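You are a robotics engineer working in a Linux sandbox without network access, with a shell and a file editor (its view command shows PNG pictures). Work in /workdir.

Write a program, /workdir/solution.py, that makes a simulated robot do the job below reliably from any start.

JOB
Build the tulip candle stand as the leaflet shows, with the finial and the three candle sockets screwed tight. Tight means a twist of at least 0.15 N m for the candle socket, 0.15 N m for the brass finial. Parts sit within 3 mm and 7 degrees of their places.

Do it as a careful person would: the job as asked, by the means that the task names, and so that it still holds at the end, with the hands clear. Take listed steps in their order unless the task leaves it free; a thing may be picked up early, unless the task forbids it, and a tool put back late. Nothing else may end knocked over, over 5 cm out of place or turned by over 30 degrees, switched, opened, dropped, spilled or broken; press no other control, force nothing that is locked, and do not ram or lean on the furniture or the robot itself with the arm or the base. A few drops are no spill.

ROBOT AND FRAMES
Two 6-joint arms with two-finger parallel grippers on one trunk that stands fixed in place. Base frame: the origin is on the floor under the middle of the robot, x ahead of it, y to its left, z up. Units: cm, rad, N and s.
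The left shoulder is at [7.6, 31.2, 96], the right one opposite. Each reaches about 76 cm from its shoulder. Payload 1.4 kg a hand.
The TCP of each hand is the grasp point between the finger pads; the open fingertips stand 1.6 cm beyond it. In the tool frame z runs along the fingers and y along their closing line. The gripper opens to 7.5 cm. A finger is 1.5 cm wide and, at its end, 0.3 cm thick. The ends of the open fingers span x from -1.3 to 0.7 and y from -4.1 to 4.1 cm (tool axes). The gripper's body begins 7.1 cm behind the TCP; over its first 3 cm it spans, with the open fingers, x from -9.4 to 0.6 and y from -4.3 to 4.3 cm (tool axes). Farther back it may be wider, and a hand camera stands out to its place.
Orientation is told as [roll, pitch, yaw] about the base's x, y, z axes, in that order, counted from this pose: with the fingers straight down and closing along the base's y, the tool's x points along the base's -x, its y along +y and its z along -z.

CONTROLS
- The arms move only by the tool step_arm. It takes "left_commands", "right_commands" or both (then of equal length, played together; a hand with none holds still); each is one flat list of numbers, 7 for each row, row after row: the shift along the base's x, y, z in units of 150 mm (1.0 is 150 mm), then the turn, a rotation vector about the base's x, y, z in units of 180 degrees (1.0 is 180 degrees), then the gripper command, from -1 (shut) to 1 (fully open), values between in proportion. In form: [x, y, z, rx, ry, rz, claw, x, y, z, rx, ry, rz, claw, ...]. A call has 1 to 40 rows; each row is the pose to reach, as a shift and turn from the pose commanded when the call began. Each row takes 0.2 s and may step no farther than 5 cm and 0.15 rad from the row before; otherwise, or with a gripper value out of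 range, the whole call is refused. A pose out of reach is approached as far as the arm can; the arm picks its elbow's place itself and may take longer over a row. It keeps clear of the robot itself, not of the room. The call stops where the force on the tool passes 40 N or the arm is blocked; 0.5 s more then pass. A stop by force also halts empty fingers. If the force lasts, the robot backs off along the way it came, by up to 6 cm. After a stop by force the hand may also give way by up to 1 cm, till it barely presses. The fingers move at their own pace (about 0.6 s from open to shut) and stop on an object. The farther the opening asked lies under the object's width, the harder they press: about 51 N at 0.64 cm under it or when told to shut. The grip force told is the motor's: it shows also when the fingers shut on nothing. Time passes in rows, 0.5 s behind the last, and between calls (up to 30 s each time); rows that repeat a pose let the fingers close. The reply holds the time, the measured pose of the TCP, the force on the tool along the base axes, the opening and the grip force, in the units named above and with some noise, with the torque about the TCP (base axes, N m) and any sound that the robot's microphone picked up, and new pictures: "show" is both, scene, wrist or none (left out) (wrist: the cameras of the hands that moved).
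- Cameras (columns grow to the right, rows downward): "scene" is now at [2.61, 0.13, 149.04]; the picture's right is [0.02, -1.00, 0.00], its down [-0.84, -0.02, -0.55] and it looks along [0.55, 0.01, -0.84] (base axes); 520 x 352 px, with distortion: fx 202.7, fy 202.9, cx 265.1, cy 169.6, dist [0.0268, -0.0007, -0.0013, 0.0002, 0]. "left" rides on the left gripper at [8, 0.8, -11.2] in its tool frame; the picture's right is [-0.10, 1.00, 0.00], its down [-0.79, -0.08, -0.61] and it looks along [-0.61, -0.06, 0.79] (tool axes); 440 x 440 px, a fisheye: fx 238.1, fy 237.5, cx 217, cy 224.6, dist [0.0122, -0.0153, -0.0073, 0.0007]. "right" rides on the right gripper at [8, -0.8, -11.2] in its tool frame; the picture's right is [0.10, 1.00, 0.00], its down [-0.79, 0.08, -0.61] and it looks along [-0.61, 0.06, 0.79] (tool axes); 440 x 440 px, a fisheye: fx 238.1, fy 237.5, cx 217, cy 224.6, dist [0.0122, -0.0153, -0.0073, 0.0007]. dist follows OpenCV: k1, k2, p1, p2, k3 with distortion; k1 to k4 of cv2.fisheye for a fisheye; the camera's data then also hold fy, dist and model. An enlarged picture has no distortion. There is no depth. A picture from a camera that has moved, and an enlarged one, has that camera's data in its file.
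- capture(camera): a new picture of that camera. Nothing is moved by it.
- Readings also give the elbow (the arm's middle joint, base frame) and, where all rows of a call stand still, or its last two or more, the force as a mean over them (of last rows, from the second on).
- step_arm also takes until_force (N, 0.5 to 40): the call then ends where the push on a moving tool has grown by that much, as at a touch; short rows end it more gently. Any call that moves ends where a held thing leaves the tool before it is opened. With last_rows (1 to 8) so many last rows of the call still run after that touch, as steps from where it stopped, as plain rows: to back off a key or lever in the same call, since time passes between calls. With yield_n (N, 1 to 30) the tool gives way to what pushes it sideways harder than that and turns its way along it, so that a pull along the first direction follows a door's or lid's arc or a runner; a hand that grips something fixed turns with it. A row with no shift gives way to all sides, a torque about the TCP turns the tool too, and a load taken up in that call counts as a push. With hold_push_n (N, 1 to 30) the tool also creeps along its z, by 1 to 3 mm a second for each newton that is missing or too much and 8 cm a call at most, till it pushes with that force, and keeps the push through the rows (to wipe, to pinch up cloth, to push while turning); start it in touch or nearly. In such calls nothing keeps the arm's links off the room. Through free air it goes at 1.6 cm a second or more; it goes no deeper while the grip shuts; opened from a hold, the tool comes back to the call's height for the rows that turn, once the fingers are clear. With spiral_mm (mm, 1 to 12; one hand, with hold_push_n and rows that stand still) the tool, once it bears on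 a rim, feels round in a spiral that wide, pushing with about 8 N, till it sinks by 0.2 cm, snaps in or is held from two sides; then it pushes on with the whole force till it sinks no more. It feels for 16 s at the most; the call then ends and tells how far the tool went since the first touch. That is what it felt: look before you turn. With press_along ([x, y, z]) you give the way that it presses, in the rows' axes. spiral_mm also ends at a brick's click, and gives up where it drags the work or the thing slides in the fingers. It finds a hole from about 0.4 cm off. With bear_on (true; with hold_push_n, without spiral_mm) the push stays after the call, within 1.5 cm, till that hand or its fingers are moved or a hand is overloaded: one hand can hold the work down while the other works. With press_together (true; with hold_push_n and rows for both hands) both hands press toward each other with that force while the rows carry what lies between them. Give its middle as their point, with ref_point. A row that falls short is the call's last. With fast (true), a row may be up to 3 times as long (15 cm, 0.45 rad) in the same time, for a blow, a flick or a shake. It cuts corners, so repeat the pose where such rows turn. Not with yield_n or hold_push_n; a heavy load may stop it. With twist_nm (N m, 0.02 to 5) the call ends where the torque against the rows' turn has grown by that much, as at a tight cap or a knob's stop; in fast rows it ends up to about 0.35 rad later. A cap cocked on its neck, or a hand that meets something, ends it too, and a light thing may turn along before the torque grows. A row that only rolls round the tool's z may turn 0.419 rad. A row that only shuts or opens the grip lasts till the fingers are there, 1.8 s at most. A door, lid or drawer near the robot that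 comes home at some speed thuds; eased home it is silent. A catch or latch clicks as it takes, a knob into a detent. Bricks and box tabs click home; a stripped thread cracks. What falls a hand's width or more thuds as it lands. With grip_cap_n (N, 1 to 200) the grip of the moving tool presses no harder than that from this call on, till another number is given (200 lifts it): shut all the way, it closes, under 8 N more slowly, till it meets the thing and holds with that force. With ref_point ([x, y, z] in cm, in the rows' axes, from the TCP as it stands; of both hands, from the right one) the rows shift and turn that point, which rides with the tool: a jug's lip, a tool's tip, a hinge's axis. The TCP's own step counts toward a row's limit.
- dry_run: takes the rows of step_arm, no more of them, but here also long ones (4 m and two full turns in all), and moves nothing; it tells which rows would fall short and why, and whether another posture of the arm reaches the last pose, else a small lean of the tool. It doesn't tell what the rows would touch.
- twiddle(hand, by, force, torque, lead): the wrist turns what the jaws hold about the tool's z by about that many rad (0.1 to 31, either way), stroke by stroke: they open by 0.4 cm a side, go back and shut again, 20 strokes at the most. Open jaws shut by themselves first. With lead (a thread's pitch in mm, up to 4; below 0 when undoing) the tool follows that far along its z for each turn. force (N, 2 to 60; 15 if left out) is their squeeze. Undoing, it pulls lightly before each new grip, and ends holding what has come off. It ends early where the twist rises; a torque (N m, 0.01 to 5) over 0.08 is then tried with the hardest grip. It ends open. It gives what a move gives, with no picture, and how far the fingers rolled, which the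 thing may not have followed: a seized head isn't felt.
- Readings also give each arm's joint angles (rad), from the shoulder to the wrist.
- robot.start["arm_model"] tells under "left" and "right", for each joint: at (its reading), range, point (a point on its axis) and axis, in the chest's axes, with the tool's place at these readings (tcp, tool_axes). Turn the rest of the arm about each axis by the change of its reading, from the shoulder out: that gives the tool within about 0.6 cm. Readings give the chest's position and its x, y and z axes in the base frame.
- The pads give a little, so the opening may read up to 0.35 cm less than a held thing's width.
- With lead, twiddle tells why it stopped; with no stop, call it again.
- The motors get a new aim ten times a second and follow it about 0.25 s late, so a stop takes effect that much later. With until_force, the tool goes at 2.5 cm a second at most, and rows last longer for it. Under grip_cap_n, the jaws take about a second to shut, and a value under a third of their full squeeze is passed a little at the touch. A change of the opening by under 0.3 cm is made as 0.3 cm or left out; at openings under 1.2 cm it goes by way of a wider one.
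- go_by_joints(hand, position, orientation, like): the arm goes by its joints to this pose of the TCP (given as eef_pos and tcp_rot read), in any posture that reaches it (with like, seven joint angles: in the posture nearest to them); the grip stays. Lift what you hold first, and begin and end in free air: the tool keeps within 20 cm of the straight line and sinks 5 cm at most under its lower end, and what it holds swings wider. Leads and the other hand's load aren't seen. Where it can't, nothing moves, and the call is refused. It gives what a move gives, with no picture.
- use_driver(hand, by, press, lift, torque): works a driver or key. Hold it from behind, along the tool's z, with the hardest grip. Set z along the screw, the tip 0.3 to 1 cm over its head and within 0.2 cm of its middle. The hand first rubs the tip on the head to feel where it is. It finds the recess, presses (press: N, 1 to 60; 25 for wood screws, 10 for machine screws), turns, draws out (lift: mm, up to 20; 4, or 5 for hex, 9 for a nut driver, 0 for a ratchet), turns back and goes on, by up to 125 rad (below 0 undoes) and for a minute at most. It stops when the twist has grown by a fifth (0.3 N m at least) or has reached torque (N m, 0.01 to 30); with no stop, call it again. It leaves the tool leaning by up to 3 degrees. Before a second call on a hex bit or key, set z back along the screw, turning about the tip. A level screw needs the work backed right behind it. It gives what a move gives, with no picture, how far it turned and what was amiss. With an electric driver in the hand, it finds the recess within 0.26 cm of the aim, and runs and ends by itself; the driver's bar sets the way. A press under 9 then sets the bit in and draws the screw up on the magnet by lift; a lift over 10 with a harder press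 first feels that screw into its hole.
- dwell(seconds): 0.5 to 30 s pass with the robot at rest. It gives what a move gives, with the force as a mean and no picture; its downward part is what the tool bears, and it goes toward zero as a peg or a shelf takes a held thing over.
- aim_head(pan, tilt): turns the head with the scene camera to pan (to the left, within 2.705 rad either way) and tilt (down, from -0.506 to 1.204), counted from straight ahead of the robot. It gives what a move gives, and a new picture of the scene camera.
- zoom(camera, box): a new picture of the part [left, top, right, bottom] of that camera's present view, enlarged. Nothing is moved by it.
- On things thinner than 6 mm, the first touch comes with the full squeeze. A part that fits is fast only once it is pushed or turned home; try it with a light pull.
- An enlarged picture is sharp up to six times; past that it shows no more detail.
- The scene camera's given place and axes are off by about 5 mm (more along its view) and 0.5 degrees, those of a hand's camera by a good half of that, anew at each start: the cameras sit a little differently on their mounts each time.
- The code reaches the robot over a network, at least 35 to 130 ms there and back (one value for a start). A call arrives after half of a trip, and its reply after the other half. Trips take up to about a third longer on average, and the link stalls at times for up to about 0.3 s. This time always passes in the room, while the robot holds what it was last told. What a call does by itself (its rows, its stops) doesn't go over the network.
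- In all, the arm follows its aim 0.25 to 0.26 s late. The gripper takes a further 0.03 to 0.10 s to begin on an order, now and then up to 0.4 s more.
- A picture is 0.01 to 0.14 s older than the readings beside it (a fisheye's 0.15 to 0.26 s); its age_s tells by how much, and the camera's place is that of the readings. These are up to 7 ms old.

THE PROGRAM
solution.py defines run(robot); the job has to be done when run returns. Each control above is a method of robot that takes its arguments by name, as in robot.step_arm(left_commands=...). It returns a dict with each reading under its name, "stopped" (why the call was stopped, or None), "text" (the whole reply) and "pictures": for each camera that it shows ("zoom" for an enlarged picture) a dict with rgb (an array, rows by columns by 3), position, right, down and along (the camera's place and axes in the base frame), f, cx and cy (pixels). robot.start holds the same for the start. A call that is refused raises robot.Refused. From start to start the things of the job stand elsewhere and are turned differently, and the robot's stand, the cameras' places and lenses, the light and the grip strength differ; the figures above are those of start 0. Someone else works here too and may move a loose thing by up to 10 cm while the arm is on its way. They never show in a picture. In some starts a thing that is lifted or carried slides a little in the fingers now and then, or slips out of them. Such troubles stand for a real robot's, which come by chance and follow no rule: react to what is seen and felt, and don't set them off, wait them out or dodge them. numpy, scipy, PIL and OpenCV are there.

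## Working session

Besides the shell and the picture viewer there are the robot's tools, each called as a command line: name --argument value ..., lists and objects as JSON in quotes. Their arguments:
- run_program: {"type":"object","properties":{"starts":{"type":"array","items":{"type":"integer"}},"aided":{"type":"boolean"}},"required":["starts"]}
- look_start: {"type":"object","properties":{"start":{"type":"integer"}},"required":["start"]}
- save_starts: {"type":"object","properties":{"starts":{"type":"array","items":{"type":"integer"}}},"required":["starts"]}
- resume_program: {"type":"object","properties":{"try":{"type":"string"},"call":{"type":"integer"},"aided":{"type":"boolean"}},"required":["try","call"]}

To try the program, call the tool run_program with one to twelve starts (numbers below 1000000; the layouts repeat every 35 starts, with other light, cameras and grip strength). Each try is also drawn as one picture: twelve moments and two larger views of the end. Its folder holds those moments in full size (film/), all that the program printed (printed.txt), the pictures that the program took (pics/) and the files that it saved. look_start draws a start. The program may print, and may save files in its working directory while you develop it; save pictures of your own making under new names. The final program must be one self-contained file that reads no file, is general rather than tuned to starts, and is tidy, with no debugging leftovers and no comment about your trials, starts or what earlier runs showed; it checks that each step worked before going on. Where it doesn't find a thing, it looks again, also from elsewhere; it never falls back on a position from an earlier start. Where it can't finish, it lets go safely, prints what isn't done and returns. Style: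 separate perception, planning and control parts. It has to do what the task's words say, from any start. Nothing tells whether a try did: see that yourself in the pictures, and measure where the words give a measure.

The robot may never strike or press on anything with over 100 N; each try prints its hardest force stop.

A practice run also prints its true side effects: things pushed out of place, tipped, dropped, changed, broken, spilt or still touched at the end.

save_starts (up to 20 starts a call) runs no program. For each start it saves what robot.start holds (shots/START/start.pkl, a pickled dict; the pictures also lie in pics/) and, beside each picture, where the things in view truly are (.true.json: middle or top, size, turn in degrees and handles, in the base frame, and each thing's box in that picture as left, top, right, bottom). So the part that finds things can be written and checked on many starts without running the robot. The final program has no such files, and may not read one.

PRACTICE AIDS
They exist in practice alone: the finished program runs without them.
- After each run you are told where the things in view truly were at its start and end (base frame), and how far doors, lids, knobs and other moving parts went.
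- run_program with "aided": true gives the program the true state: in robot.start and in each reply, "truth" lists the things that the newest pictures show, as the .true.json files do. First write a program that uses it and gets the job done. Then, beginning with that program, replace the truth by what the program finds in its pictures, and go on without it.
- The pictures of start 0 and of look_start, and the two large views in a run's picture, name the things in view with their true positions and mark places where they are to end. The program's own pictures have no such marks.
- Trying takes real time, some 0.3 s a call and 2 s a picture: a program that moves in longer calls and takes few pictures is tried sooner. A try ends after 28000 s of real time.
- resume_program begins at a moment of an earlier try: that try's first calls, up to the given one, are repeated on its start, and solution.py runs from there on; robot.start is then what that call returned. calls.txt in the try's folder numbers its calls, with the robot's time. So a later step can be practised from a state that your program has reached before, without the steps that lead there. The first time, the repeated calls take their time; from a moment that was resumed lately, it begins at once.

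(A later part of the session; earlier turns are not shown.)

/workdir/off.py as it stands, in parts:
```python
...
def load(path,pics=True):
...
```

```bash
cd /workdir && cat src/70_skills.py
```

```text
# =====================================================================================
# Control: handling the parts
# =====================================================================================

FREE_TWIST, STROKE_TWIST, TIGHT_TWIST, FIRM_SQUEEZE = 0.12, 0.22, 0.32, 48
TOUCH, MOST_NUDGE, BUMP = 3.5, 9, 13


class Hands:
    """What the arms do with the parts, each move checked by the cameras or by feel."""

    def __init__(self, eyes, plan):
        self.eyes, self.plan = eyes, plan
        self.watchers = []

    def go(self, arm, goal, opening=None):
        if opening and not arm.held:
            arm.opening = opening
        arm.follow(self.plan.route(arm, goal))

    def is_out(self, arm):
        return np.linalg.norm((arm.at - self.plan.rest_pose(arm))[:3, 3]) > 4

    def rest(self, arm):
        if self.is_out(arm):
            self.go(arm, self.plan.rest_pose(arm))

    def withdraw(self, arm, height):
        arm.follow(self.plan.way_up(arm, height))

    def calibrate(self, arm, tray):
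        """Learns how an arm's readings and camera are off, by looking at a tray and at the foot."""
        eyes, foot = self.eyes, self.eyes.foot
        self.go(arm, self.plan.viewpoint(arm, np.r_[tray, 0]), FULL_OPENING)
        eyes.overlook(arm, [part for part in eyes.loose if np.linalg.norm(part.middle[:2] - tray) < 20])
        if eyes.lost:
            eyes.search_with(arm)
        for turn, opening in ((30 * DEG, FULL_OPENING), (-30 * DEG, 3.0)):
            self.go(arm, self.plan.viewpoint(arm, foot.at[:3, 3], turn * arm.sign, 35 * DEG, 7), opening)
            if opening == FULL_OPENING:
                foot.loosen(spread(2, 0, 0, 2))
                self.confirm(eyes.overlook(arm, [foot]), foot)
            self.confirm(eyes.look([arm], (foot.at[:3, 3] + 12 * Z + arm.at[:3, 3]) / 2, 7), foot)

    def confirm(self, fit, part, least=CLEAR):
        """Makes sure that a part, or the foot with all that is on it, shows in the pictures of a fit."""
        if fit.support(self.eyes.stand if part is self.eyes.foot else [part]) < least:
            fit.undo()
            if part in self.eyes.loose:
                self.eyes.doubt(part)
            raise Trouble('the %s is not where it was' % part.kind)

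    def examine(self, part):
        """Looks closely, with the head and with a hand, at a part that was found out of its place."""
        eyes, centre = self.eyes, part.middle
        overhead = eyes.zoom(None, centre, part.kind.size + 3)
        arm = min(eyes.arms, key=lambda arm: np.linalg.norm(centre - arm.chain.base) + 15 * bool(arm.held))
        self.go(arm, self.plan.viewpoint(arm, centre))
        eyes.overlook(arm, [other for other in eyes.near(centre, 15) if not other.rivals])
        eyes.examine(part, [overhead, eyes.zoom(arm, centre, part.kind.size + 4)])
        self.rest(arm)

    def approach(self, arm, part, goal):
        """Brings the open fingers straight down round a part; goal tells the tool's pose from where the part is seen."""
        kind, lift = part.kind, part.kind.lift
        centre = lambda: apply(part.at, (3, 0, 11) if kind is FOOT else (kind.middle + kind.grip_point) / 2)
        radius = 1.25 * min(kind.size, 5)
        self.go(arm, self.plan.overhead(arm, goal(), kind), kind.opening)
        if part in self.eyes.loose:
            self.eyes.check_round(arm, part.middle)
        arm.move(shifted(goal(), lift * Z), 1.0)
        part.loosen(spread(0.3, 1, 0.05, 3) if is_lying(part.at) else spread(0.15, 0, 0, 0.1 if kind.round else 1))
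        for _ in range(3):
            self.confirm(self.eyes.look([arm], centre() + Z, max(7, radius)), part)
            off = np.linalg.norm(goal()[:2, 3] - arm.at[:2, 3])
            if off > 0.3:
                arm.move(shifted(goal(), lift * Z), 0.5)
            if off < 0.8:
                break
        for _ in range(2):
            with suppress(Stop):
                arm.move(goal(), 0.5, until_force=BUMP)
            touches, short = arm.force[2] > TOUCH, arm.at[2, 3] - goal()[2, 3]
            if touches or short < 0.4:
                break
        if short > 0.7:
            raise Trouble('the fingers met something on their way to the %s' % kind)
        self.confirm(self.eyes.look([arm], centre(), max(4.5, radius)), part, 0.25)
        end = goal()
        if touches:
            end[2, 3] = max(end[2, 3], arm.at[2, 3] + 0.15)
            arm.move(end, 0.3)
        arm.settle(end, 0 * Z, np.array([1, 1, 0.7, 4, 4, 4]), 0.13)

    def clasp(self, arm, kind, squeeze):
        arm.grip(0, squeeze)
        if not arm.grips(kind):
            arm.grip(0)
        if not arm.grips(kind):
            raise Trouble('the fingers missed the %s' % kind)

    def pick(self, arm, part, tilt, azimuth):
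        kind, turn = part.kind, azimuth - part.yaw
        self.approach(arm, part, lambda: grasp(kind, part.at, part.yaw + turn, tilt))
        self.clasp(arm, kind, kind.squeeze)
        if part.shape is not kind.shape and not part.upended:
            self.eyes.holders.append(part.at[:3, 3])
            part.shape = kind.shape
        if part.seat:
            part.seat.fill(None)
            part.rest = np.eye(4)
        part.attach(arm, np.r_[0.05, 0.3, 0.05, np.array([2, 1, 2]) * DEG])
        arm.held = part
        part.centre_in_hand()
        arm.move(shifted(arm.at, 3 * Z), 0.4)
        self.check_load(arm, self.eyes.look([arm], part.middle, max(4, 1.3 * kind.size)))

    def check_load(self, arm, fit):
        """Makes sure that the held part is seen as it lies in the fingers."""
        part = arm.held
        if not arm.grips(part.kind):
            raise Trouble('the %s has slipped' % part.kind)
        if fit.support([part]) < 0.5 or not part.kind.round:
            fit.retry(part, fit.promising(part, part.big_slips()))
            self.confirm(fit, part)

    def inspect(self, part, seat, radius):
        """Looks at a part and at its seat together."""
        kind = part.kind
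        mouth = apply(seat.at, (0, 0, min(seat.entry, 2.5)))
        under = apply(part.at, (min(1, kind.grip_at), 0, min(kind.height / 2, 2)))
        return self.eyes.look(self.watchers, (mouth + under) / 2, max(radius, np.linalg.norm(mouth - under) / 2 + 2.5))

    def align(self, arm, seat, azimuth, height=None, tolerance=0.06, tries=6):
        part = arm.held
        height = seat.miss(part)[2] if height is None else height
        weights = np.array([1, 1, 0.25, 3.5, 3.5, 0.3 if part.kind.round else 3.5])
        arm.settle(holding_at(part, seat, height, azimuth), part.local[:3, 3], weights, tolerance, tries)

    def line_up(self, arm, seat, azimuth):
        """Brings the held part to just above its seat, with the other hand's camera watching from the side."""
        part, watcher = arm.held, self.plan.other(arm)
        self.rest(watcher)
        self.go(arm, holding_at(part, seat, self.plan.hover(seat), azimuth))
        watcher.opening = FULL_OPENING
        track = self.plan.way_to_watch(watcher, apply(seat.at, (0, 0, min(seat.entry, 4))), holding_at(part, seat, 0, azimuth))
        self.watchers = [arm, watcher] if track else [arm]
        if track:
            watcher.follow(track)
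        self.eyes.foot.loosen(spread(0.15, 0, 0, 0.7))
        if seat.parent is not self.eyes.foot:
            seat.parent.loosen(spread(0.01, 0.3))
        part.allow_slip(0.15, 3 * DEG)
        fit = self.inspect(part, seat, 7)
        self.confirm(fit, self.eyes.foot, 0.28)
        self.check_load(arm, fit)
        if np.hypot(*seat.miss(part)[:2]) > 0.4:
            arm.move(holding_at(part, seat, seat.miss(part)[2], azimuth), 0.4)
        arm.move(holding_at(part, seat, seat.entry + 1.1, azimuth), 0.5)
        self.poise(arm, seat, azimuth)

    def poise(self, arm, seat, azimuth):
        """Sets the held part exactly over its seat."""
        part = arm.held
        arm.move(holding_at(part, seat, seat.entry + 0.45, azimuth), 0.3)
        part.allow_slip(0.05, DEG)
        self.check_load(arm, self.inspect(part, seat, 4.5))
        self.align(arm, seat, azimuth, seat.entry + 0.3, 0.12 if part.kind is GLASS else 0.06)

    def feed(self, arm, seat, azimuth):
        """Feeds a branch's peg into its pocket in short steps and looks after each, as it may catch and swing unfelt.

        The peg is kept toward the wrist's side of the pocket, where it does not dig in.
        """
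        part = arm.held
        side = (apply(arm.at, -17 * Z) - part.at[:3, 3]) * (1, 1, 0)
        side /= max(np.linalg.norm(side), 6)
        height = lambda: seat.miss(part)[2]
        ease = lambda to, lean: arm.move(shifted(holding_at(part, seat, to, azimuth), lean * side), 0.25, arm.bearing_force)
        for _ in range(14):
            goal = max(min(height() - 0.7, seat.entry - 0.55), -0.05)
            ease(goal, 0.08 if goal > 0 else 0.04)
            if height() > goal + 0.35:
                ease(height() + 0.1, 0.2)
                ease(goal, 0.16)
            self.review(arm, seat)
            if seat.holds(part) and height() < 0.2:
                return
            if height() > seat.entry - 0.3:
                arm.move(shifted(arm.at, (seat.entry + 0.7 - height()) * Z), 0.3)
                self.poise(arm, seat, azimuth)
            elif np.linalg.norm(seat.miss(part)[3:]) > 1.5 * DEG:
                ease(height() + 0.05, 0.04)
        raise Trouble('the %s does not go into its pocket' % part.kind)

    def review(self, arm, seat):
        """Looks how the held part stands to its seat after it may have touched that."""
        arm.held.allow_slip(0.05, 4 * DEG)
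        self.eyes.foot.loosen(spread(0.03, 0, 0, 0.3))
        self.check_load(arm, self.inspect(arm.held, seat, 4.5))

    def lower(self, arm, seat, azimuth):
        """Lets the held part down on its seat, or on the first turn of its thread, and presses lightly.

        A glass has much play round its socket, so it is set down again if it stands off centre.
        """
        part = arm.held
        end = seat.entry - 0.3 if part.kind.screws else 0.0
        stops = (seat.entry - 1.5, 3.3, 2.0) if part.kind is GLASS else (seat.entry - 0.4, seat.entry - 1.1)
        for attempt in range(5):
            before = seat.miss(part)[2]
            for height in [stop for stop in stops if end + 0.4 < stop < before] + [end]:
                arm.move(shifted(arm.at, (height - seat.miss(part)[2]) * Z), 0.25, arm.bearing_force)
                if seat.miss(part)[2] > height + 0.45:
                    break
                if part.kind is GLASS and height == 3.3:
                    self.check_load(arm, self.inspect(part, seat, 5.5))
                if height > end:
                    self.align(arm, seat, azimuth, None, 0.09, 2)
            arm.bear(-2.0 * Z)
            self.review(arm, seat)
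            aside, height = np.hypot(*seat.miss(part)[:2]), seat.miss(part)[2]
            if part.kind.upended and height < 0.13:
                part.shape = part.kind.upended
                raise Trouble('the %s met no thread, so it is upside down' % part.kind)
            if aside < 0.3 and height < end + (0.2 if part.kind.screws else 0.3):
                if part.kind is not GLASS or aside < 0.11 + 0.05 * attempt:
                    return
                arm.move(holding_at(part, seat, 0.35, azimuth), 0.15)
                self.align(arm, seat, azimuth, 0.3)
            elif aside > 0.2 or height > min(before - 0.2, seat.entry - 0.45) or part.kind is GLASS:
                arm.move(shifted(arm.at, (seat.entry + 0.9 - height) * Z), 0.3)
                self.poise(arm, seat, azimuth)
        raise Trouble('the %s does not go on its place' % part.kind)

    def let_go(self, arm, seat):
        part = arm.held
        arm.bear(0 * Z)
        part.attach(seat.parent, spread(0.05, 1))
        arm.held = None
        seat.fill(part)
        arm.grip(part.kind.opening)

    def check_seated(self, seat):
        """Makes sure that a part that was let go sits where it belongs."""
        part = seat.part
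        last = part.local
        home = seat.local @ upright((0, 0, 0), azimuth_of((inv(seat.local) @ last)[:3, 0]) * part.kind.round)
        part.put(seat.parent, home, spread(0.12, 2, 0.12, 0.1 if part.kind.round else 2))
        self.eyes.foot.loosen(spread(0.05, 0, 0, 0.5))
        fit = self.inspect(part, seat, max(5, 1.4 * part.kind.size))
        if fit.support([part]) < 0.45:
            fit.retry(part, [difference(last, home)])
        if fit.support([part]) < 0.25:
            self.eyes.lose(part)
            raise Trouble('the %s is not to be seen on its place' % part.kind)
        if not seat.holds(part):
            raise Trouble('the %s does not sit right' % part.kind)

    def turn(self, arm, seat, angle):
        """Turns the gripped part clockwise by an angle; tells whether it met a twist on the way."""
        axis, start, parts = seat.at[:3, 3], arm.at, math.ceil(angle / (95 * DEG))
        for index in range(parts):
            shares = (index + eased(math.ceil(angle / parts / 0.1) + 1)) / parts
            track = arm.track([turned_about(start, axis, -share * angle) for share in shares])
            try:
                arm.follow(track, -1.5 * Z, twist_nm=STROKE_TWIST)
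            except Stop as stop:
                if arm.grips(seat.kind) and 'force' in str(stop):
                    raise
                return True
            if arm.torque[2] > 0.8 * STROKE_TWIST:
                return True
        return False

    def tighten(self, arm, seat, angle):
        """Turns the firmly gripped part on in small steps while it resists; tells what is left of an angle, or None if tight.

        It is tight if the twist at rest rises high, or stays up as the pads slide.
        """
        start, twists = arm.at, []
        for turn in np.arange(2.5 * DEG, min(angle, 50 * DEG), 2.5 * DEG):
            arm.follow(arm.track([turned_about(start, seat.at[:3, 3], -turn)]), -1.5 * Z)
            twists.append(arm.torque[2])
            if twists[-1] > TIGHT_TWIST or len(twists) >= 8 and min(twists[-5:]) > STROKE_TWIST:
                return None
            if len(twists) >= 6 and max(twists[-2:]) < FREE_TWIST:
                break
        arm.grip(0, seat.kind.squeeze)
        return angle - turn

    def start_thread(self, arm, seat):
        """Gives the held part its first turn, where there is room for that, and tries by a light pull that its thread took."""
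        self.rest(self.plan.other(arm))
        self.watchers = [arm]
        angle = self.plan.first_stroke(arm, seat)
        if angle > 85 * DEG:
            self.turn(arm, seat, angle)
            before = arm.at
            arm.bear(2.5 * Z)
            if arm.at[2, 3] - before[2, 3] > 0.4:
                raise Trouble('the thread of the %s has not taken' % seat.kind)

    def swing(self, arm, seat, azimuth, tilt):
        """Takes the open fingers round a screwed part to another azimuth and tilt."""
        at = pose((*seat.at[:2, 3], seat.part.at[2, 3]))
        now, leaning = attitude(arm.at)
        bearing = self.plan.bearing(arm, at[:3, 3])
        now, azimuth = (bearing + wrap(angle - bearing) for angle in (now, azimuth))
        count = math.ceil(max(abs(azimuth - now), abs(tilt - leaning)) / 0.1) + 3
        arm.follow(arm.track([grasp(seat.kind, at, now + t * (azimuth - now), leaning + t * (tilt - leaning))
                              for t in eased(count)]))

    def review_thread(self, seat):
        """Looks how far down its thread a part has got."""
        part, last = seat.part, seat.part.local[:3, 3]
        part.loosen(spread(0.02, 0.3, 0.15, 0))
        self.eyes.foot.loosen(spread(0.08, 0, 0, 0.7))
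        fit = self.inspect(part, seat, 5)
        if fit.support([part]) < 0.5:
            fit.retry(part, [np.r_[apply(seat.local, height * Z) - last, 0, 0, 0] for height in (0, 0.3, 0.6, 0.9)])
        self.confirm(fit, part, 0.25)

    def regain(self, seat):
        """Brings the fingers of the handier arm round a part that is on its thread, and tells which arm that is."""
        arm = max(self.plan.arms, key=lambda arm: self.plan.choose_stroke(arm, seat)[0])
        tilt, first, angle = self.stroke(arm, seat)
        self.watchers = [arm]
        self.approach(arm, seat.part, lambda: grasp(seat.kind, seat.part.at, first - angle / 2, max(tilt, 20 * DEG)))
        return arm

    def stroke(self, arm, seat):
        """The tilt, the first azimuth and the angle of an arm's strokes."""
        _, tilt, first, angle = self.plan.choose_stroke(arm, seat)
        if tilt is None:
            raise Trouble('there is no room to turn the %s' % seat.kind)
        return tilt, first, angle

    def screw(self, arm, seat):
        """Screws a part in, stroke by stroke, and tries its tightness whenever a stroke has met a twist or it looks home."""
        part, kind = seat.part, seat.kind
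        tilt, first, angle = self.stroke(arm, seat)
        home = False
        for count in range(round(24 * math.pi / angle)):
            self.swing(arm, seat, first, tilt)
            if count % 3 == 0 or home:
                self.review_thread(seat)
            home = home or seat.miss(part)[2] < 0.03
            arm.settle(grasp(kind, pose((*seat.at[:2, 3], part.at[2, 3])), first, tilt), 0 * Z,
                       np.array([1, 1, 0.5, 3, 3, 0.3]), 0.2, 3)
            self.clasp(arm, kind, FIRM_SQUEEZE if home else kind.squeeze)
            left = self.tighten(arm, seat, angle) if home else angle
            home = left is None or self.turn(arm, seat, left)
            arm.bear(0 * Z)
            arm.grip(kind.opening)
            if left is None:
                return self.swing(arm, seat, first - angle / 2, max(tilt, 20 * DEG))
        raise Trouble('the %s does not get tight' % kind)

    def straighten(self, arm, seat, skew, beyond):
        """Grips a socket, and leads it sideways with a growing push to undo the skew of its branch.

        The hand goes a length beyond that, as the joints, the pads and the branch give.
        """
        branch, hold = seat.parent, apply(inv(arm.at), apply(seat.part.at, SOCKET.grip_point)) * (1, 0, 1)
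        way, length = -np.sign(skew) * branch.seat.at[:3, 1], abs(skew) * CUP_REACH + beyond
        self.clasp(arm, SOCKET, SOCKET.squeeze)
        start = arm.at
        track = arm.track(line(start, shifted(start, length * way), 0.1))
        branch.loosen(spread(0, 0, 0, 3))
        for push in np.arange(0, MOST_NUDGE, 0.35):
            arm.follow(track[-1:] if push else track, push * way)
            if way @ (apply(arm.at, hold) - apply(start, hold)) > length - 0.03:
                break
        arm.bear(0 * Z)
        arm.grip(SOCKET.opening)
        branch.put(branch.parent, branch.local @ upright((0, 0, 0), -branch.skew), spread(0.02, 0.2, 0.02, 3))
        self.withdraw(arm, SOCKET.lift)

    def put_down(self, arm, seat=None):
        """Sets the held part on a free place, which is handy for a seat if one is given, and lets it go."""
        part, tool = arm.held, self.plan.choose_spot(arm, seat)
        self.go(arm, shifted(tool, 2.5 * Z))
        arm.move(tool, 0.3, arm.bearing_force)
        arm.bear(-2.0 * Z)
        self.release(arm)
        self.withdraw(arm, part.kind.lift)
        if part.upended:
            self.eyes.lose(part)

    def release(self, arm):
        part = arm.held
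        arm.bear(0 * Z)
        part.attach(self.eyes.table, spread(0.3, 2))
        arm.held = None
        arm.grip(part.kind.opening)

    def tow(self, arm, tilt, poses):
        """Draws the foot through some poses by the end of a bracket, lifting it just enough to ease it along."""
        foot = self.eyes.foot
        turn = round(wrap(azimuth_of(poses[0][:3, 0]) - foot.yaw) / THIRD) * THIRD
        foot.nominal = foot.nominal @ upright((0, 0, 0), turn)
        self.approach(arm, foot, lambda: grasp(FOOT, foot.at, foot.yaw + math.pi, tilt))
        self.clasp(arm, FOOT, FOOT.squeeze)
        hold = inv(foot.at) @ arm.at
        try:
            arm.bear(8 * Z)
            for leg in range(3):
                tools = [at @ hold for at in poses[6 * leg:6 * leg + 7]]
                path = [between(a, b, t) for a, b in zip(tools[:-1], tools[1:])
                        for t in np.linspace(0, 1, 1 + math.ceil(np.linalg.norm((a - b)[:3, 3]) / 0.45))[1:]]
                if path:
                    arm.follow(arm.track(path), 8 * Z + 5 * poses[6][:3, 0] * (leg == 1))
        finally:
            at = arm.at @ inv(hold)
            arm.slacken(upright((*at[:2, 3], foot.at[2, 3]), azimuth_of(at[:3, 0])) @ hold)
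            at = arm.at @ inv(hold)
            foot.put(self.eyes.table, upright((*at[:2, 3], 0), azimuth_of(at[:3, 0])), spread(0.5, 0.02, 0.01, 3))
            arm.grip(3.5)
        self.withdraw(arm, 4.5)
        self.confirm(self.eyes.look([arm], foot.at[:3, 3] + 10 * Z, 8), foot)
```

save_starts --starts '[216]'

```text
shots/216: start.pkl, pics/000_scene.true.json, pics/000_right.true.json, pics/000_left.true.json
```

View /workdir/runs/033_start216/film/11_419s.png

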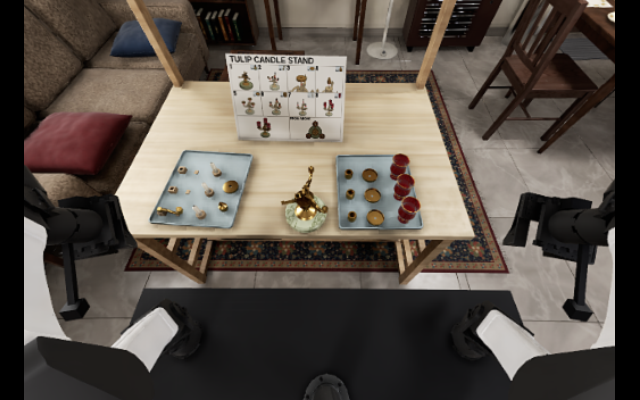

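```bash
cd /workdir && cat off.py; cat src/25_parts.py; sed -n 110,217p runs/033_start216/calls.txt | tr '\n' ';' | cut -c1-3000; ls runs/014_start6 runs | grep -E 'start(6|41|76|111|146|181|216)$'
```

```text
"offline harness: execs a run's solution (or the present sources) so that checkpoints can be loaded"
import glob,pickle,sys,numpy as np
def boot(extra=('dev.py',)):
    src=''.join(open(f).read() for f in sorted(glob.glob('/workdir/src/*.py')))+''.join(open('/workdir/'+f).read() for f in extra)
    import __main__
    exec(compile(src,'src','exec'),__main__.__dict__)
def load(path,pics=True):
    R=[]
    for name in sorted(glob.glob(path+'*')):
        f=open(name,'rb')
        try:
            while 1: R.append(pickle.load(f))
        except (EOFError,pickle.UnpicklingError): pass
    import cv2
    for _,_,r in R:
        for p in (r.get('pictures') or {}).values():
            if isinstance(p['rgb'],bytes) and pics: p['rgb']=cv2.imdecode(np.frombuffer(p['rgb'],np.uint8),1)
    return R

# =====================================================================================
# What the parts look like, where they go and how they are held
# =====================================================================================

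POCKET_RADIUS, PLATE_TOP, POCKET_TOP, POST_TOP, STUD_TOP = 1.8, 10.5, 12.5, 13.4, 15.8
CUP_REACH, CUP_TOP, CUP_STUD_TOP, PEG_TOP = 6.6, 3.6, 4.8, 3.06
FOOT_RADIUS, FOOT_HEEL = 6.8, 5.7
TRAY_FLOOR, RIM_TOP, RIM_WIDTH = 0.6, 1.7, 1.1
FULL_OPENING = 7.5
THIRD = 2 * math.pi / 3


def foot_shape():
    shape = Shape().lathe([
        (0, 0), (6.8, 0), (6.8, 2.0), (6.2, 2.6), (3.6, 2.6), (3.0, 3.2), (1.1, 4.2), (0.9, 4.95), (1.75, 6.42),
        (0.79, 8.42), (1.39, 9.39), (2.9, 10.18), (2.9, PLATE_TOP), (0.85, PLATE_TOP), (0.85, POST_TOP),
        (0.37, POST_TOP), (0.37, STUD_TOP - 0.08), (0.29, STUD_TOP), (0, STUD_TOP)])
    for k in range(3):
        at = upright((0, 0, 0), k * THIRD)
        shape.box((POCKET_RADIUS - 0.82, POCKET_RADIUS + 0.82), (-0.82, 0.82), (PLATE_TOP + 0.002, POCKET_TOP), at)
        shape.block([(x, y, z) for y in (-0.38, 0.38)
                     for x, z in ((2.3, 9.59), (2.3, 10.49), (6.98, 10.29), (6.98, 10.49))], at)
        shape.box((5.94, 6.98), (-0.484, 0.484), (10.492, 10.88), at)
    return shape


def branch_shape():
    shape = Shape().box((-0.57, 0.56), (-0.57, 0.57), (2.07, PEG_TOP)).box((-0.45, 0.45), (-0.45, 0.45), (0, 2.068))
    shape.tube([(x, 0, z) for x, z in ((0.56, 2.57), (1.58, 2.57), (2.37, 2.21), (3.14, 1.27), (4.03, 0.8),
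                                       (5.51, 0.8), (6.33, 1.25), (6.68, 2.16))], 0.385)
    return shape.lathe([(0, 2.39), (0.48, 2.39), (0.89, 2.6), (0.89, CUP_TOP), (0.27, CUP_TOP),
                        (0.27, CUP_STUD_TOP - 0.08), (0.19, CUP_STUD_TOP), (0, CUP_STUD_TOP)], pose((CUP_REACH, 0, 0)))


def candle_shape():
    return turned([(0, 0), (0.7, 0), (0.7, 5.59), (0.31, 6.2), (0, 6.2)], smooth=(2,))


def turned(profile, smooth=()):
    return Shape().lathe(profile, smooth=smooth)


def toppled(slope, height, spin=0.0):
    """The pose of a part that has tipped: its axis rises by a slope from a height, and it has spun about that axis."""
    return pose(height * Z, rot(Y * (90 - slope) * DEG) @ rot(Z * spin * DEG))


class Kind:
    """One kind of part.

    bulk lists upright cylinders (x, y, radius, bottom, top) that enclose it. It is gripped on a round side of
    grip_radius that stands grip_at along its x, with the fingertips tip_height above its bottom; the open fingers leave
    a gap on either side. stored is its shape together with its holder. A search for it begins where its tint shows, taken as
    the point mark, and must score likeness; it stands in one of some yaws, or lies in one of the falls, or stands on its head
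    and then has the shape upended.
    """

    def __init__(self, name, shape, bulk, weight, grip_radius, tip_height, squeeze, likeness, grip_at=0.0, gap=0.8,
                 count=3, tint='brass', mark=None, stored=None, yaws=(0.0,), falls=(), upended=None, screws=False):
        self.name, self.shape, self.bulk, self.weight = name, shape, np.array(bulk, float), weight
        self.count, self.tint, self.stored, self.upended, self.likeness = count, tint, stored or shape, upended, likeness
        self.rests, self.round, self.screws = [upright((0, 0, 0), yaw) for yaw in yaws], len(yaws) == 1, screws
        self.falls = [upright((0, 0, 0), yaw) @ fall for fall in falls for yaw in np.arange(0, 360, 10) * DEG]
        self.grip_radius, self.tip_height, self.squeeze, self.grip_at = grip_radius, tip_height, squeeze, grip_at
        self.opening = min(2 * (grip_radius + gap), FULL_OPENING)
        self.height = self.bulk[:, 4].max()
        gripped = np.linalg.norm(self.bulk[:, :2] - (grip_at, 0), axis=1) < 0.5
        self.lift = max(3.5, self.bulk[gripped, 4].max() - tip_height + 0.6)
        back, front = np.min(self.bulk[:, 0] - self.bulk[:, 2]), np.max(self.bulk[:, 0] + self.bulk[:, 2])
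        self.middle = np.array([(back + front) / 2, 0, self.height / 2])
        self.size = math.hypot(front - back, self.height) / 2
        self.mark = self.middle if mark is None else np.array(mark, float)
        self.grip_point = np.array([grip_at, 0, tip_height + 0.6])

    def cylinders(self, at):
        """Upright cylinders (x, y, z, radius, half the height) that stand for it at a pose."""
        x, y, radius, low, high = self.bulk.T
        if not is_lying(at):
            return np.c_[apply(at, np.c_[x, y, (low + high) / 2]), radius, (high - low) / 2 + radius * math.sin(lean_of(at))]
        inset = np.minimum(radius, high - low) / 2
        return np.vstack([np.c_[apply(at, np.c_[x, y, z]), radius, radius] for z in np.linspace(low + inset, high - inset, 5)])

    def __repr__(self):
        return self.name


FOOT = Kind('foot', foot_shape(),
            [(0, 0, 6.8, 0, 2.6), (0, 0, 2.9, 2.6, POCKET_TOP), (0, 0, 0.85, POCKET_TOP, POST_TOP),
             (0, 0, 0.4, POST_TOP, STUD_TOP)]
            + [(*(r * heading(k * THIRD))[:2], 0.7, 9.7, 10.9) for k in range(3) for r in (3.6, 5.0, 6.4)],
            weight=17.0, grip_radius=0.48, tip_height=10.0, squeeze=200, likeness=0.28, grip_at=6.46,
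            count=1, mark=(0, 0, PLATE_TOP), yaws=np.arange(0, 120, 6) * DEG)
BRANCH = Kind('branch', branch_shape(),
              [(0, 0, 0.8, 0, PEG_TOP), (1.6, 0, 0.7, 1.9, 3.0), (3.0, 0, 0.7, 0.8, 2.3), (4.4, 0, 0.7, 0.4, 1.2),
               (CUP_REACH, 0, 0.9, 0.6, CUP_TOP), (CUP_REACH, 0, 0.3, CUP_TOP, CUP_STUD_TOP)],
              weight=0.8, grip_radius=0.88, tip_height=2.3, squeeze=200, likeness=0.33, grip_at=CUP_REACH,
              mark=(3.3, 0, 1.2), stored=branch_shape().box((-1.0, 1.0), (-1.0, 1.0), (0, 1.8), edges=False),
              yaws=np.arange(0, 360, 10) * DEG,
              falls=[toppled(slope, 0.45, spin) for slope in (3.3, 65) for spin in (92.5, -92.5)])
DISC = Kind('locking disc', turned([(0.42, 0.01), (0.42, 0), (2.59, 0), (2.59, 0.9), (0.42, 1.1), (0.42, 0.01)]),
            [(0, 0, 2.6, 0, 1.1)], weight=0.8, grip_radius=2.59, tip_height=0.15, squeeze=25, likeness=0.6, count=1,
            falls=[toppled(65, 1.1)])
FINIAL = Kind('finial', turned([(0, 0), (1.33, 0), (1.33, 1.8), (0.5, 2.41), (0.78, 3.09), (0.13, 4.3), (0, 4.3)]),
              [(0, 0, 1.35, 0, 2.1), (0, 0, 0.8, 2.1, 4.3)], weight=0.5, grip_radius=1.33, tip_height=0.35, squeeze=32,
              likeness=0.45, count=1, mark=(0, 0, 1.2), falls=[toppled(0, 1.33)], screws=True)
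PAN = Kind('wax pan', turned([(0.36, 0.01), (0.36, 0), (2.78, 0), (2.78, 0.96), (2.66, 0.96), (2.66, 0.2), (0.36, 0.2),
                              (0.36, 0.01)]),
           [(0, 0, 2.8, 0, 1.0)], weight=0.3, grip_radius=2.78, tip_height=0.15, squeeze=20, likeness=0.45,
           gap=0.62, falls=[toppled(63, 1.25)])
SOCKET = Kind('candle socket', turned([(0, 0), (1.435, 0), (1.435, 2.4), (1.28, 2.7), (0.9, 2.7), (0.75, 2.52), (0.75, 1.2),
                                       (0, 1.2)], smooth=(2, 5)),
              [(0, 0, 1.45, 0, 2.7)], weight=0.5, grip_radius=1.435, tip_height=1.25, squeeze=32, likeness=0.6,
              falls=[toppled(0, 1.435)], screws=True,
              upended=turned([(0, 0), (1.28, 0), (1.435, 0.3), (1.435, 2.7), (0.41, 2.7), (0.41, 1.7), (0, 1.7)], smooth=(2,)))
CANDLE = Kind('candle', candle_shape(), [(0, 0, 0.7, 0, 6.7)], weight=0.1, grip_radius=0.7, tip_height=2.8, squeeze=12,
              likeness=0.38, tint='wax', stored=candle_shape().lathe([(0, 0), (1.385, 0), (1.385, 1.4), (0.7, 1.4)]),
              falls=[toppled(0, 0.7)])
GLASS = Kind('glass', turned([(1.7, 0.01), (1.7, 0), (1.88, 0), (1.88, 1.68), (1.88, 2.19), (2.76, 4.34), (2.52, 5.66),
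                              (2.3, 7.18), (2.82, 9.04), (2.61, 9.04), (2.1, 7.18), (1.7, 0.01)], smooth=(4, 5, 6, 7, 10)),
             [(0, 0, 1.9, 0, 2.5), (0, 0, 2.85, 2.5, 9.05)], weight=0.5, grip_radius=2.8, tip_height=3.6, squeeze=15,
             likeness=0.3, tint='ruby', falls=[toppled(0.7, 2.7), toppled(11.5, 1.84)])
LOOK_ALIKES = (FOOT,), (GLASS,), (BRANCH,), (PAN, DISC), (SOCKET, FINIAL), (CANDLE,)

# The leaflet's steps: the kind, the kind that carries it, its poses on that, and how far above them it begins to enter.
LEAFLET = [
    (BRANCH, FOOT, [upright(POCKET_RADIUS * heading(k * THIRD) + PLATE_TOP * Z, k * THIRD) for k in range(3)], 2.0),
    (DISC, FOOT, [pose((0, 0, 13.6))], 2.2),
    (FINIAL, FOOT, [pose((0, 0, 14.7))], 1.1),
    (PAN, BRANCH, [pose((CUP_REACH, 0, CUP_TOP))], 1.2),
    (SOCKET, BRANCH, [pose((CUP_REACH, 0, CUP_TOP + 0.22))], 0.98),
    (CANDLE, BRANCH, [pose((CUP_REACH, 0, CUP_TOP + 1.48))], 1.45),
    (GLASS, BRANCH, [pose((CUP_REACH, 0, CUP_TOP + 0.22))], 7.9)]

FINGER_TIP = np.array([0.69, 0.0, 1.45])
FINGER_SECTIONS = np.array([
    [(0.69, 0.0, 1.45), (-0.43, 0.0, 1.44), (-0.43, 0.28, 1.44), (0.69, 0.28, 1.45)],
    [(0.68, 0.02, -0.4), (-2.03, 0.02, -0.4), (-2.03, 0.69, -0.4), (0.68, 0.49, -0.4)],
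    [(0.62, 0.11, -3.7), (-4.4, 0.11, -3.7), (-4.4, 0.93, -3.7), (0.62, 1.82, -3.7)],
    [(0.6, 0.2, -7.1), (-9.4, 0.2, -7.1), (-9.4, 1.5, -7.1), (0.6, 2.6, -7.1)]])


def gripper_shape(opening):
    """The two fingers, of which the outlines near the tips are known well, and the body behind them."""
    shape = Shape(0.15, 0.1)
    for side in (1, -1):
        sections = (FINGER_SECTIONS + (0, opening / 2, 0)) * (1, side, 1)
        for i, (near, far) in enumerate(zip(sections[:-1], sections[1:])):
            shape.block(np.vstack([near, far]), edges=False)
            normals = unit(np.cross(np.roll(far, -1, 0) - near, far - np.roll(near, -1, 0)))
            normals *= np.sign(np.sum(normals * (near - near.mean(axis=0)), axis=1, keepdims=True))
            for j in range(4 if i < 2 else 0):
                shape.edge(near[j], far[j], normals[j - 1], normals[j], crease=False)
                if i == 0:
                    shape.edge(near[j], near[(j + 1) % 4], normals[j], Z, crease=False)
    return shape.box((-9.4, 0.6), (-4.6, 4.6), (-10.1, -6.2), edges=False).box((-7.4, -1.4), (-3, 3), (-20, -10.1), edges=False)
110 210.7 s step_arm;111 210.8 s zoom;112 210.9 s zoom;113 215.7 s step_arm;114 215.8 s zoom;115 215.9 s zoom;116 220.5 s step_arm;117 220.6 s zoom;118 220.7 s zoom;119 223.6 s step_arm;120 224.8 s step_arm;121 227.2 s step_arm;122 227.3 s zoom;123 227.3 s zoom;124 233.4 s step_arm;125 239.2 s step_arm;126 239.2 s zoom;127 239.3 s zoom;128 239.4 s zoom;129 244.4 s step_arm;130 244.5 s capture;131 247.4 s step_arm;132 247.5 s zoom;133 251.4 s step_arm;134 251.5 s zoom;135 252.8 s step_arm;136 254.0 s step_arm;137 257.2 s step_arm;138 257.2 s zoom;139 268.2 s step_arm;140 273.4 s step_arm;141 273.5 s zoom;142 273.6 s zoom;143 279.2 s step_arm;144 281.8 s step_arm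;145 283.6 s step_arm;146 283.7 s zoom;147 283.8 s zoom;148 289.3 s step_arm;149 290.3 s step_arm;150 291.3 s step_arm;151 292.2 s step_arm;152 293.2 s step_arm;153 294.2 s step_arm;154 296.4 s step_arm;155 296.5 s zoom;156 296.6 s zoom;157 302.1 s step_arm;158 302.2 s zoom;159 302.3 s zoom;160 307.9 s step_arm;161 308.0 s zoom;162 308.1 s zoom;163 312.4 s step_arm;164 312.5 s zoom;165 312.6 s zoom;166 316.8 s step_arm;167 318.0 s step_arm;168 320.4 s step_arm;169 320.5 s zoom;170 320.6 s zoom;171 327.1 s step_arm;172 332.4 s step_arm;173 332.5 s zoom;174 332.6 s zoom;175 332.6 s zoom;176 341.1 s zoom;177 341.2 s zoom;178 341.2 s zoom;179 343.3 s zoom;180 343.4 s zoom;181 343.5 s zoom;182 351.8 s zoom;183 351.9 s zoom;184 352.0 s zoom;185 354.9 s zoom;186 354.9 s zoom;187 355.0 s zoom;188 365.5 s zoom;189 365.6 s zoom;190 365.7 s zoom;191 367.6 s zoom;192 367.7 s zoom;193 367.8 s zoom;194 381.5 s zoom;195 381.6 s zoom;196 381.7 s zoom;197 384.3 s zoom;198 384.4 s zoom;199 384.5 s zoom;200 393.5 s zoom;201 393.6 s zoom;202 393.7 s zoom;203 395.6 s zoom;204 395.7 s zoom;205 395.8 s zoom;206 404.1 s zoom;207 404.2 s zoom;208 404.3 s zoom;209 406.1 s zoom;210 406.1 s zoom;211 406.2 s zoom;212 416.9 s zoom;213 417.0 s zoom;214 417.1 s zoom;215 419.1 s zoom;216 419.2 s zoom;217 419.3 s zoom;
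014_start6
017_start6
024_start111
029_start181
031_start181
032_start181
033_start216
```

```bash
cd /workdir && python3 -c "
import json
t=json.load(open('shots/216/pics/000_scene.true.json'))
print(type(t))
for th in (t if isinstance(t,list) else t.get('things',t)):
    print({k:v for k,v in th.items() if k in ('name','centre','middle','turn','yaw','turn_deg','size','top')})
" | cut -c1-200; cat runs/014_start6/printed.txt | head -20; cat src/60_arm.py
```

```text
<class 'dict'>
{'name': 'candle stand foot', 'centre': [52.5, 16.7, 81.9], 'size': [13.6, 13.8, 15.8], 'yaw': -70.0}
{'name': 'wax pan', 'centre': [40.9, -15.9, 75.1], 'size': [5.7, 5.7, 1.0], 'yaw': -89.0}
{'name': 'short candle', 'centre': [41.5, 40.9, 77.7], 'size': [1.4, 1.4, 6.2], 'yaw': -94.0}
{'name': 'red tulip glass', 'centre': [41.0, -25.2, 79.1], 'size': [5.7, 5.7, 9.0], 'yaw': -89.0}
{'name': 'brass branch', 'centre': [59.3, 48.8, 77.0], 'size': [8.1, 1.8, 4.8], 'yaw': -94.0}
{'name': 'brass branch', 'centre': [50.7, 49.4, 77.0], 'size': [8.1, 1.8, 4.8], 'yaw': -94.0}
{'name': 'wax pan', 'centre': [49.5, -15.7, 75.1], 'size': [5.7, 5.7, 1.0], 'yaw': -89.0}
{'name': 'short candle', 'centre': [50.1, 40.3, 77.7], 'size': [1.4, 1.4, 6.2], 'yaw': -94.0}
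{'name': 'red tulip glass', 'centre': [58.2, -24.9, 79.1], 'size': [5.7, 5.7, 9.0], 'yaw': -89.0}
{'name': 'red tulip glass', 'centre': [49.6, -25.0, 79.1], 'size': [5.7, 5.7, 9.0], 'yaw': -89.0}
{'name': 'wax pan', 'centre': [58.1, -15.6, 75.1], 'size': [5.7, 5.7, 1.0], 'yaw': -89.0}
{'name': 'short candle', 'centre': [58.7, 39.8, 77.7], 'size': [1.4, 1.4, 6.2], 'yaw': -94.0}
{'name': 'brass branch', 'centre': [42.1, 49.9, 77.0], 'size': [8.1, 1.8, 4.8], 'yaw': -94.0}
{'name': 'locking disc', 'centre': [52.7, 33.6, 75.1], 'size': [5.2, 5.2, 1.1], 'yaw': -94.0}
{'name': 'candle socket', 'centre': [40.8, -8.2, 75.9], 'size': [2.9, 2.9, 2.7], 'yaw': -89.0}
{'name': 'candle socket', 'centre': [49.4, -8.0, 75.9], 'size': [2.9, 2.9, 2.7], 'yaw': -89.0}

# =====================================================================================
# Control: the arms
# =====================================================================================

class Link:
    """Passes calls on to the robot, and the readings in each reply on to both arms."""

    def __init__(self, robot):
        self.robot, self.arms = robot, []

    def call(self, name, **arguments):
        try:
            reply = getattr(self.robot, name)(**arguments)
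        except self.robot.Refused as refusal:
            raise Trouble('the robot refused %s: %s' % (name, refusal)) from None
        for arm in self.arms:
            arm.read(reply)
        return reply


class Chain:
    """The six joints of an arm."""

    USED = [0, 1, 3, 4, 5, 6]
    ELBOW_RANGE = 0.45, 2.82

    def __init__(self, model, chest):
        self.rest = np.array(model['at'], float)[self.USED]
        self.limits = np.array(model['range'], float)[self.USED]
        self.limits[2] = self.ELBOW_RANGE
        self.points = apply(chest, np.array(model['point'])[self.USED])
        self.axes = unit(np.array(model['axis'])[self.USED] @ chest[:3, :3].T)
        self.tool = chest @ pose(model['tcp'], square_up(np.array(model['tool_axes'], float).T))
        self.base = self.points[0]

    def forward(self, joints):
        """The tool's pose, its slope by the joints, and a point on each joint's axis."""
        turn, shift = np.eye(3), np.zeros(3)
        axes, points = np.zeros((2, 6, 3))
        for i, angle in enumerate(joints - self.rest):
            axes[i], points[i] = turn @ self.axes[i], turn @ self.points[i] + shift
            turn = turn @ rot(self.axes[i] * angle)
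            shift = points[i] - turn @ self.points[i]
        tool = pose(shift, turn) @ self.tool
        return tool, np.vstack([np.cross(axes, tool[:3, 3] - points).T, axes.T]), points

    def inverse(self, goal, joints=None):
        """Joint angles that put the tool at the goal, or None."""
        if joints is None:
            bearing = azimuth_of(goal[:3, 3] - self.base)
            turn = wrap(azimuth_of(goal[:3, 1]) - math.pi / 2 - bearing)
            mirror = -np.sign(self.axes[0, 2])
            joints = np.array([-mirror * bearing, 0.4, 1.6, 0.6, math.pi / 2, 0.8 * mirror * turn])
        for _ in range(25):
            tool, slope, _ = self.forward(joints)
            error = difference(goal, tool)
            if np.abs(error[:3]).max() < 2e-3 and np.abs(error[3:]).max() < 1e-4:
                return wrap(joints)
            step = np.linalg.lstsq(slope, error, rcond=1e-6)[0]
            joints = joints + step * min(1.0, 0.5 / np.abs(step).max())
            joints[2] = max(joints[2], 0.33)
        return None

    def room(self, joints):
        """How far the joint nearest to a limit is from it."""
        if joints is None:
            return -1.0
        return float(min(np.min(joints - self.limits[:, 0]), np.min(self.limits[:, 1] - joints)))


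class Play:
    """Learns by how much each joint stays behind its aim: a bias, and friction against the way it goes."""

    GROWTH_WITH_REACH = np.array([0, 0.00026, 0, 0, 0, 0])

    def __init__(self, chain):
        self.chain = chain
        self.value = np.c_[[0, -0.002, -0.001, 0, 0, 0], [0.0045, 0.004, 0.0085, 0.008, 0.0075, 0.007]]
        self.cov = np.tile(np.diag([0.004, 0.0025]) ** 2, (6, 1, 1))

    def lag(self, way, joints):
        reach = np.linalg.norm((self.chain.forward(joints)[0][:3, 3] - self.chain.base)[:2])
        return self.value[:, 0] + way * (self.value[:, 1] + self.GROWTH_WITH_REACH * reach)

    def drift(self, amount):
        self.cov[:, 0, 0] += amount ** 2
        self.cov[:, 1, 1] += (0.3 * amount) ** 2

    def learn(self, way, surprise, moved):
        for i in np.flatnonzero(moved):
            row = np.array([1, way[i]])
            gain = self.cov[i] @ row / (row @ self.cov[i] @ row + 0.002 ** 2)
            self.value[i] += gain * np.clip(surprise[i], -0.02, 0.02)
            self.cov[i] -= np.outer(gain, row @ self.cov[i])


class Arm:
    """One arm. As a frame it is the tool where it truly is: the joints' readings plus estimated offsets."""

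    OFFSETS = np.array([0.016, 0.016, 0.016, 0.032, 0.032, 0.032])
    BACKLASH = np.array([0.0024, 0.0008, 0.0003, 0.0003, 0.0006, 0.0008])
    STIFFNESS = np.array([80.0, 80.0, 80.0, 10.0, 10.0, 10.0])

    def __init__(self, link, side, estimate):
        self.link, self.side, self.estimate = link, side, estimate
        link.arms.append(self)
        self.sign = 1 if side == 'left' else -1
        start = link.robot.start
        self.chain = Chain(start['arm_model'][side], pose(start['chest position'], square_up(np.array(start['chest axes']).T)))
        self.block, self.proven = estimate.add(self.OFFSETS), (np.zeros(6), self.OFFSETS)
        self.play = Play(self.chain)
        self.way, self.lash = np.zeros(6), np.zeros(6)
        self.joints, self.cached, self.shapes = None, (None, None), {}
        self.read(start)
        self.aim = self.joints
        self.opening, self.squeeze = FULL_OPENING, None
        self.held, self.lead = None, np.zeros(6)
        self.lens = start['pictures'][side]
        self.camera = Frame(self, inv(self.reading) @ camera_pose(self.lens), spread(0.28, 0.35))

    def read(self, reply):
        """Takes in the readings of a reply."""
        side = self.side
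        if side + '_eef_pos' in reply:
            axes = Rotation.from_euler('xyz', reply[side + '_tcp_rot']).as_matrix() @ FINGERS_DOWN
            self.update(pose(reply[side + '_eef_pos'], axes), np.array(reply[side + '_joint angles'], float)[Chain.USED])
            self.force = np.array(reply.get(side + '_mean force', reply[side + '_force']), float)
            self.torque = np.array(reply[side + '_wrist_torque'], float)
            self.width = reply[side + '_grip_width']

    def update(self, reading, coarse):
        """Takes in the tool's pose as read, which tells the joints more finely than their own readings do."""
        joints = self.chain.inverse(reading, coarse)
        joints = coarse if joints is None else joints
        if self.joints is not None:
            travel = np.maximum(np.abs(joints - self.joints) - 0.001, 0)
            self.lash = np.clip(self.lash + np.sign(joints - self.joints) * travel / 0.002, -1, 1)
            backlash = 0.0004 * np.minimum(travel / 0.01, 1) + 0.00015
            wander = (0.0015 * np.sqrt(travel) + 0.004 * min(np.linalg.norm(travel), 2.0)) * (1, 1, 1, 1.5, 1.5, 1.5)
            self.estimate.loosen(self.block, np.hypot(backlash, wander))
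        self.reading, self.joints, self.cached = reading, joints, (None, None)

    def loosen(self, share):
        """Gives up a share of what was learnt about the offsets."""
        self.estimate.loosen(self.block, share * self.OFFSETS)

    def approve(self):
        """Notes the offsets, and their deviations, with which a step has worked."""
        self.proven = self.offsets, np.sqrt(np.diag(self.estimate.cov)[self.block])

    def fall_back(self):
        """Goes back to the offsets with which a step last worked, and trusts them less."""
        offsets, deviations = self.proven
        self.estimate.restart(self.block, np.hypot(deviations, 0.3 * self.OFFSETS), value=offsets)

    @property
    def offsets(self):
        return self.estimate.mean[self.block]

    def posture(self):
        if self.cached[0] is not self.estimate.mean:
            self.cached = self.estimate.mean, self.chain.forward(self.joints + self.offsets - self.BACKLASH * self.lash)
        return self.cached[1]

    @property
    def at(self):
        return self.posture()[0]

    def slope(self):
        rows = np.zeros((6, len(self.estimate.mean)))
        rows[:, self.block] = self.posture()[1]
        return rows

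    @property
    def shape(self):
        width = round(self.width, 2)
        if width not in self.shapes:
            self.shapes = {width: gripper_shape(width)}
        return self.shapes[width]

    def solve(self, goal, near=None):
        """The joint readings at which the tool truly is at the goal, or None."""
        joints = self.chain.inverse(goal, None if near is None else near + self.offsets)
        return None if joints is None else joints - self.offsets

    def tool_at(self, joints):
        return self.chain.forward(joints + self.offsets)[0]

    def give(self, joints, force, torque=(0, 0, 0)):
        """By how much the aims must lead the joints for the tool to exert a force and a torque."""
        return self.chain.forward(joints)[1].T @ np.r_[np.asarray(force) / 100, torque] / self.STIFFNESS

    def track(self, path, joints=None):
        """The joint readings along a path of tool poses that begins at some readings, or else where the arm is."""
        joints = self.joints if joints is None else joints
        track, least = [], min(0.025, self.chain.room(joints) - 0.01)
        for goal in path:
            joints = self.solve(goal, joints)
            if self.chain.room(joints) < least:
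                raise NoWay('the %s arm does not reach' % self.side)
            track.append(joints)
        return track

    def aims_for(self, track, push):
        """Aims that make the joints follow a track in spite of friction and backlash while the tool exerts a push."""
        reached, way, aims = self.joints - self.BACKLASH * self.lash, self.way.copy(), []
        aim = self.aim - self.lead
        for count, joints in enumerate(track, 1):
            moves = np.abs(joints - reached) > np.where(np.sign(joints - reached) == way, 0.0003, 0.0008)
            way = np.where(moves, np.sign(joints - reached), way)
            reached = np.where(moves, joints, reached)
            aim = np.where(moves, joints + self.BACKLASH * way + self.play.lag(way, joints), aim)
            lead = self.lead + (self.give(joints, push) - self.lead) * min(1.0, count / min(len(track), 4))
            aims.append(aim + lead)
        return aims, way, lead

    def send(self, aims, openings=None, **options):
        """Plays joint aims as rows of step_arm; tells why it was stopped, if it was."""
        openings = [self.opening] * len(aims) if openings is None else openings
        rows, last = [], self.aim
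        for aim, opening in zip(aims, openings):
            step = difference(self.chain.forward(aim)[0], self.chain.forward(last)[0])
            parts = math.ceil(max(np.linalg.norm(step[:3]) / 4.6, np.linalg.norm(step[3:]) / 0.14, 0.5))
            rows += [(last + (aim - last) * (k + 1) / parts, opening) for k in range(parts)]
            last = aim
        for first in range(0, len(rows), 40):
            origin, commands = self.chain.forward(self.aim)[0], []
            for aim, opening in rows[first:first + 40]:
                step = difference(self.chain.forward(aim)[0], origin)
                commands += [*(step[:3] / 15), *(step[3:] / math.pi), 2 * opening / FULL_OPENING - 1]
            reply = self.link.call('step_arm', **{self.side + '_commands': [float(c) for c in commands]}, **options)
            self.aim, self.opening = aim, opening
            if reply['stopped']:
                self.aim, self.lead = self.joints, np.zeros(6)
                return reply['stopped']
            if any('out of reach' in key for key in reply):
                self.aim = self.joints + self.lead + self.play.lag(self.way, self.joints)
                if np.abs(aim - self.aim).max() > 0.04:
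                    return 'the %s arm fell short' % self.side
        return None

    def play_aims(self, aims, openings=None, **options):
        stopped = self.send(aims + aims[-1:], openings and openings + openings[-1:], **options)
        if stopped:
            raise Stop(stopped)

    def follow(self, track, push=None, openings=None, **options):
        """Moves along a track of joint readings: in touch, with a push in newtons, or else in free air."""
        before = self.joints
        aims, self.way, self.lead = self.aims_for(track, self.bearing_force if push is None else push)
        self.play_aims(aims, openings, **options)
        self.play.drift(0.0005 + 0.004 * min(1.0, np.abs(self.joints - before).max()))
        if push is None:
            surprise = self.aim - self.joints - self.lead - self.play.lag(self.way, self.joints)
            if np.abs(surprise).max() > 0.05:
                self.aim = self.aim - surprise
            else:
                self.play.learn(self.way, surprise, (self.joints - before) * self.way > 0.004)

    @property
    def bearing_force(self):
        return Z * (self.held.kind.weight if self.held else 0.0)

    def move(self, goal, stride=1.5, push=None, **options):
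        self.follow(self.track(line(self.at, goal, stride)), push, **options)

    def settle(self, goal, point, weights, tolerance, tries=6):
        """Creeps to a nearby goal with the joints that promise the least weighted error at a point of the tool.

        If the tool comes to bear on something, it gives up and eases off.
        """
        first, borne = self.aim, self.force[2]
        for _ in range(tries):
            carry = weights[:, None] * lever(self.at[:3, :3] @ point)
            error, slope = carry @ difference(goal, self.at), carry @ self.posture()[1]
            if np.linalg.norm(error) < tolerance:
                return
            lag, bias = self.aim - self.joints - self.lead, self.play.lag(0, self.joints)
            friction, options = self.play.lag(1, self.joints) - bias, []
            for count in (1, 2, 3, 4):
                for used in map(list, combinations(range(6), count)):
                    step = np.zeros(6)
                    step[used] = np.linalg.solve(slope[:, used].T @ slope[:, used] + 4 * np.eye(count), slope[:, used].T @ error)
                    slack = np.maximum(0.75 * friction - np.sign(step) * (lag - bias), 0)
                    scatter = np.abs(np.sign(step)) * (0.001 + 0.08 * slack)
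                    cost = np.sum((slope @ step - error) ** 2) + np.sum((slope * scatter) ** 2)
                    options.append((cost, step, slack))
            _, step, slack = min(options, key=lambda option: option[0])
            if self.chain.room(self.joints + step) < 0.02:
                return
            self.way = np.where(step != 0, np.sign(step), self.way)
            self.play_aims([self.aim + step + np.sign(step) * slack])
            if self.force[2] > max(borne, 0) + 5.5:
                return self.play_aims([first])

    def bear(self, push):
        """Exerts a push where the hand is."""
        self.follow([self.joints] * 3, push)

    def slacken(self, goal):
        """Eases off all pushes, toward a pose in which the tool is borne by what it holds."""
        joints = self.track([goal])[0]
        end, self.way, self.lead = joints + self.play.lag(0, joints), np.zeros(6), np.zeros(6)
        self.play_aims([self.aim + (end - self.aim) * share for share in eased(6)])

    def grip(self, opening, squeeze=None):
        """Opens or shuts the fingers where the hand is."""
        options = {} if squeeze in (None, self.squeeze) else {'grip_cap_n': squeeze}
        self.squeeze = squeeze or self.squeeze
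        opening = min(opening, FULL_OPENING)
        self.play_aims([self.aim], [opening], **options)

    def grips(self, kind):
        """Whether the fingers are shut on something as wide as a kind of part."""
        return self.opening == 0 and abs(self.width + 0.08 - 2 * kind.grip_radius) < 0.28

    def park_at(self, goal):
        """Goes to a pose in free air by the robot's own joint motion, which also tells the aim exactly."""
        joints = self.chain.inverse(goal)
        angles = Rotation.from_matrix(goal[:3, :3] @ FINGERS_DOWN).as_euler('xyz')
        self.link.call('go_by_joints', hand=self.side, position=[float(v) for v in goal[:3, 3]],
                       orientation=[float(v) for v in angles], like=[float(v) for v in np.insert(joints, 2, 0)])
        self.aim, self.way, self.lead = joints, np.sign(joints - self.joints), np.zeros(6)
```

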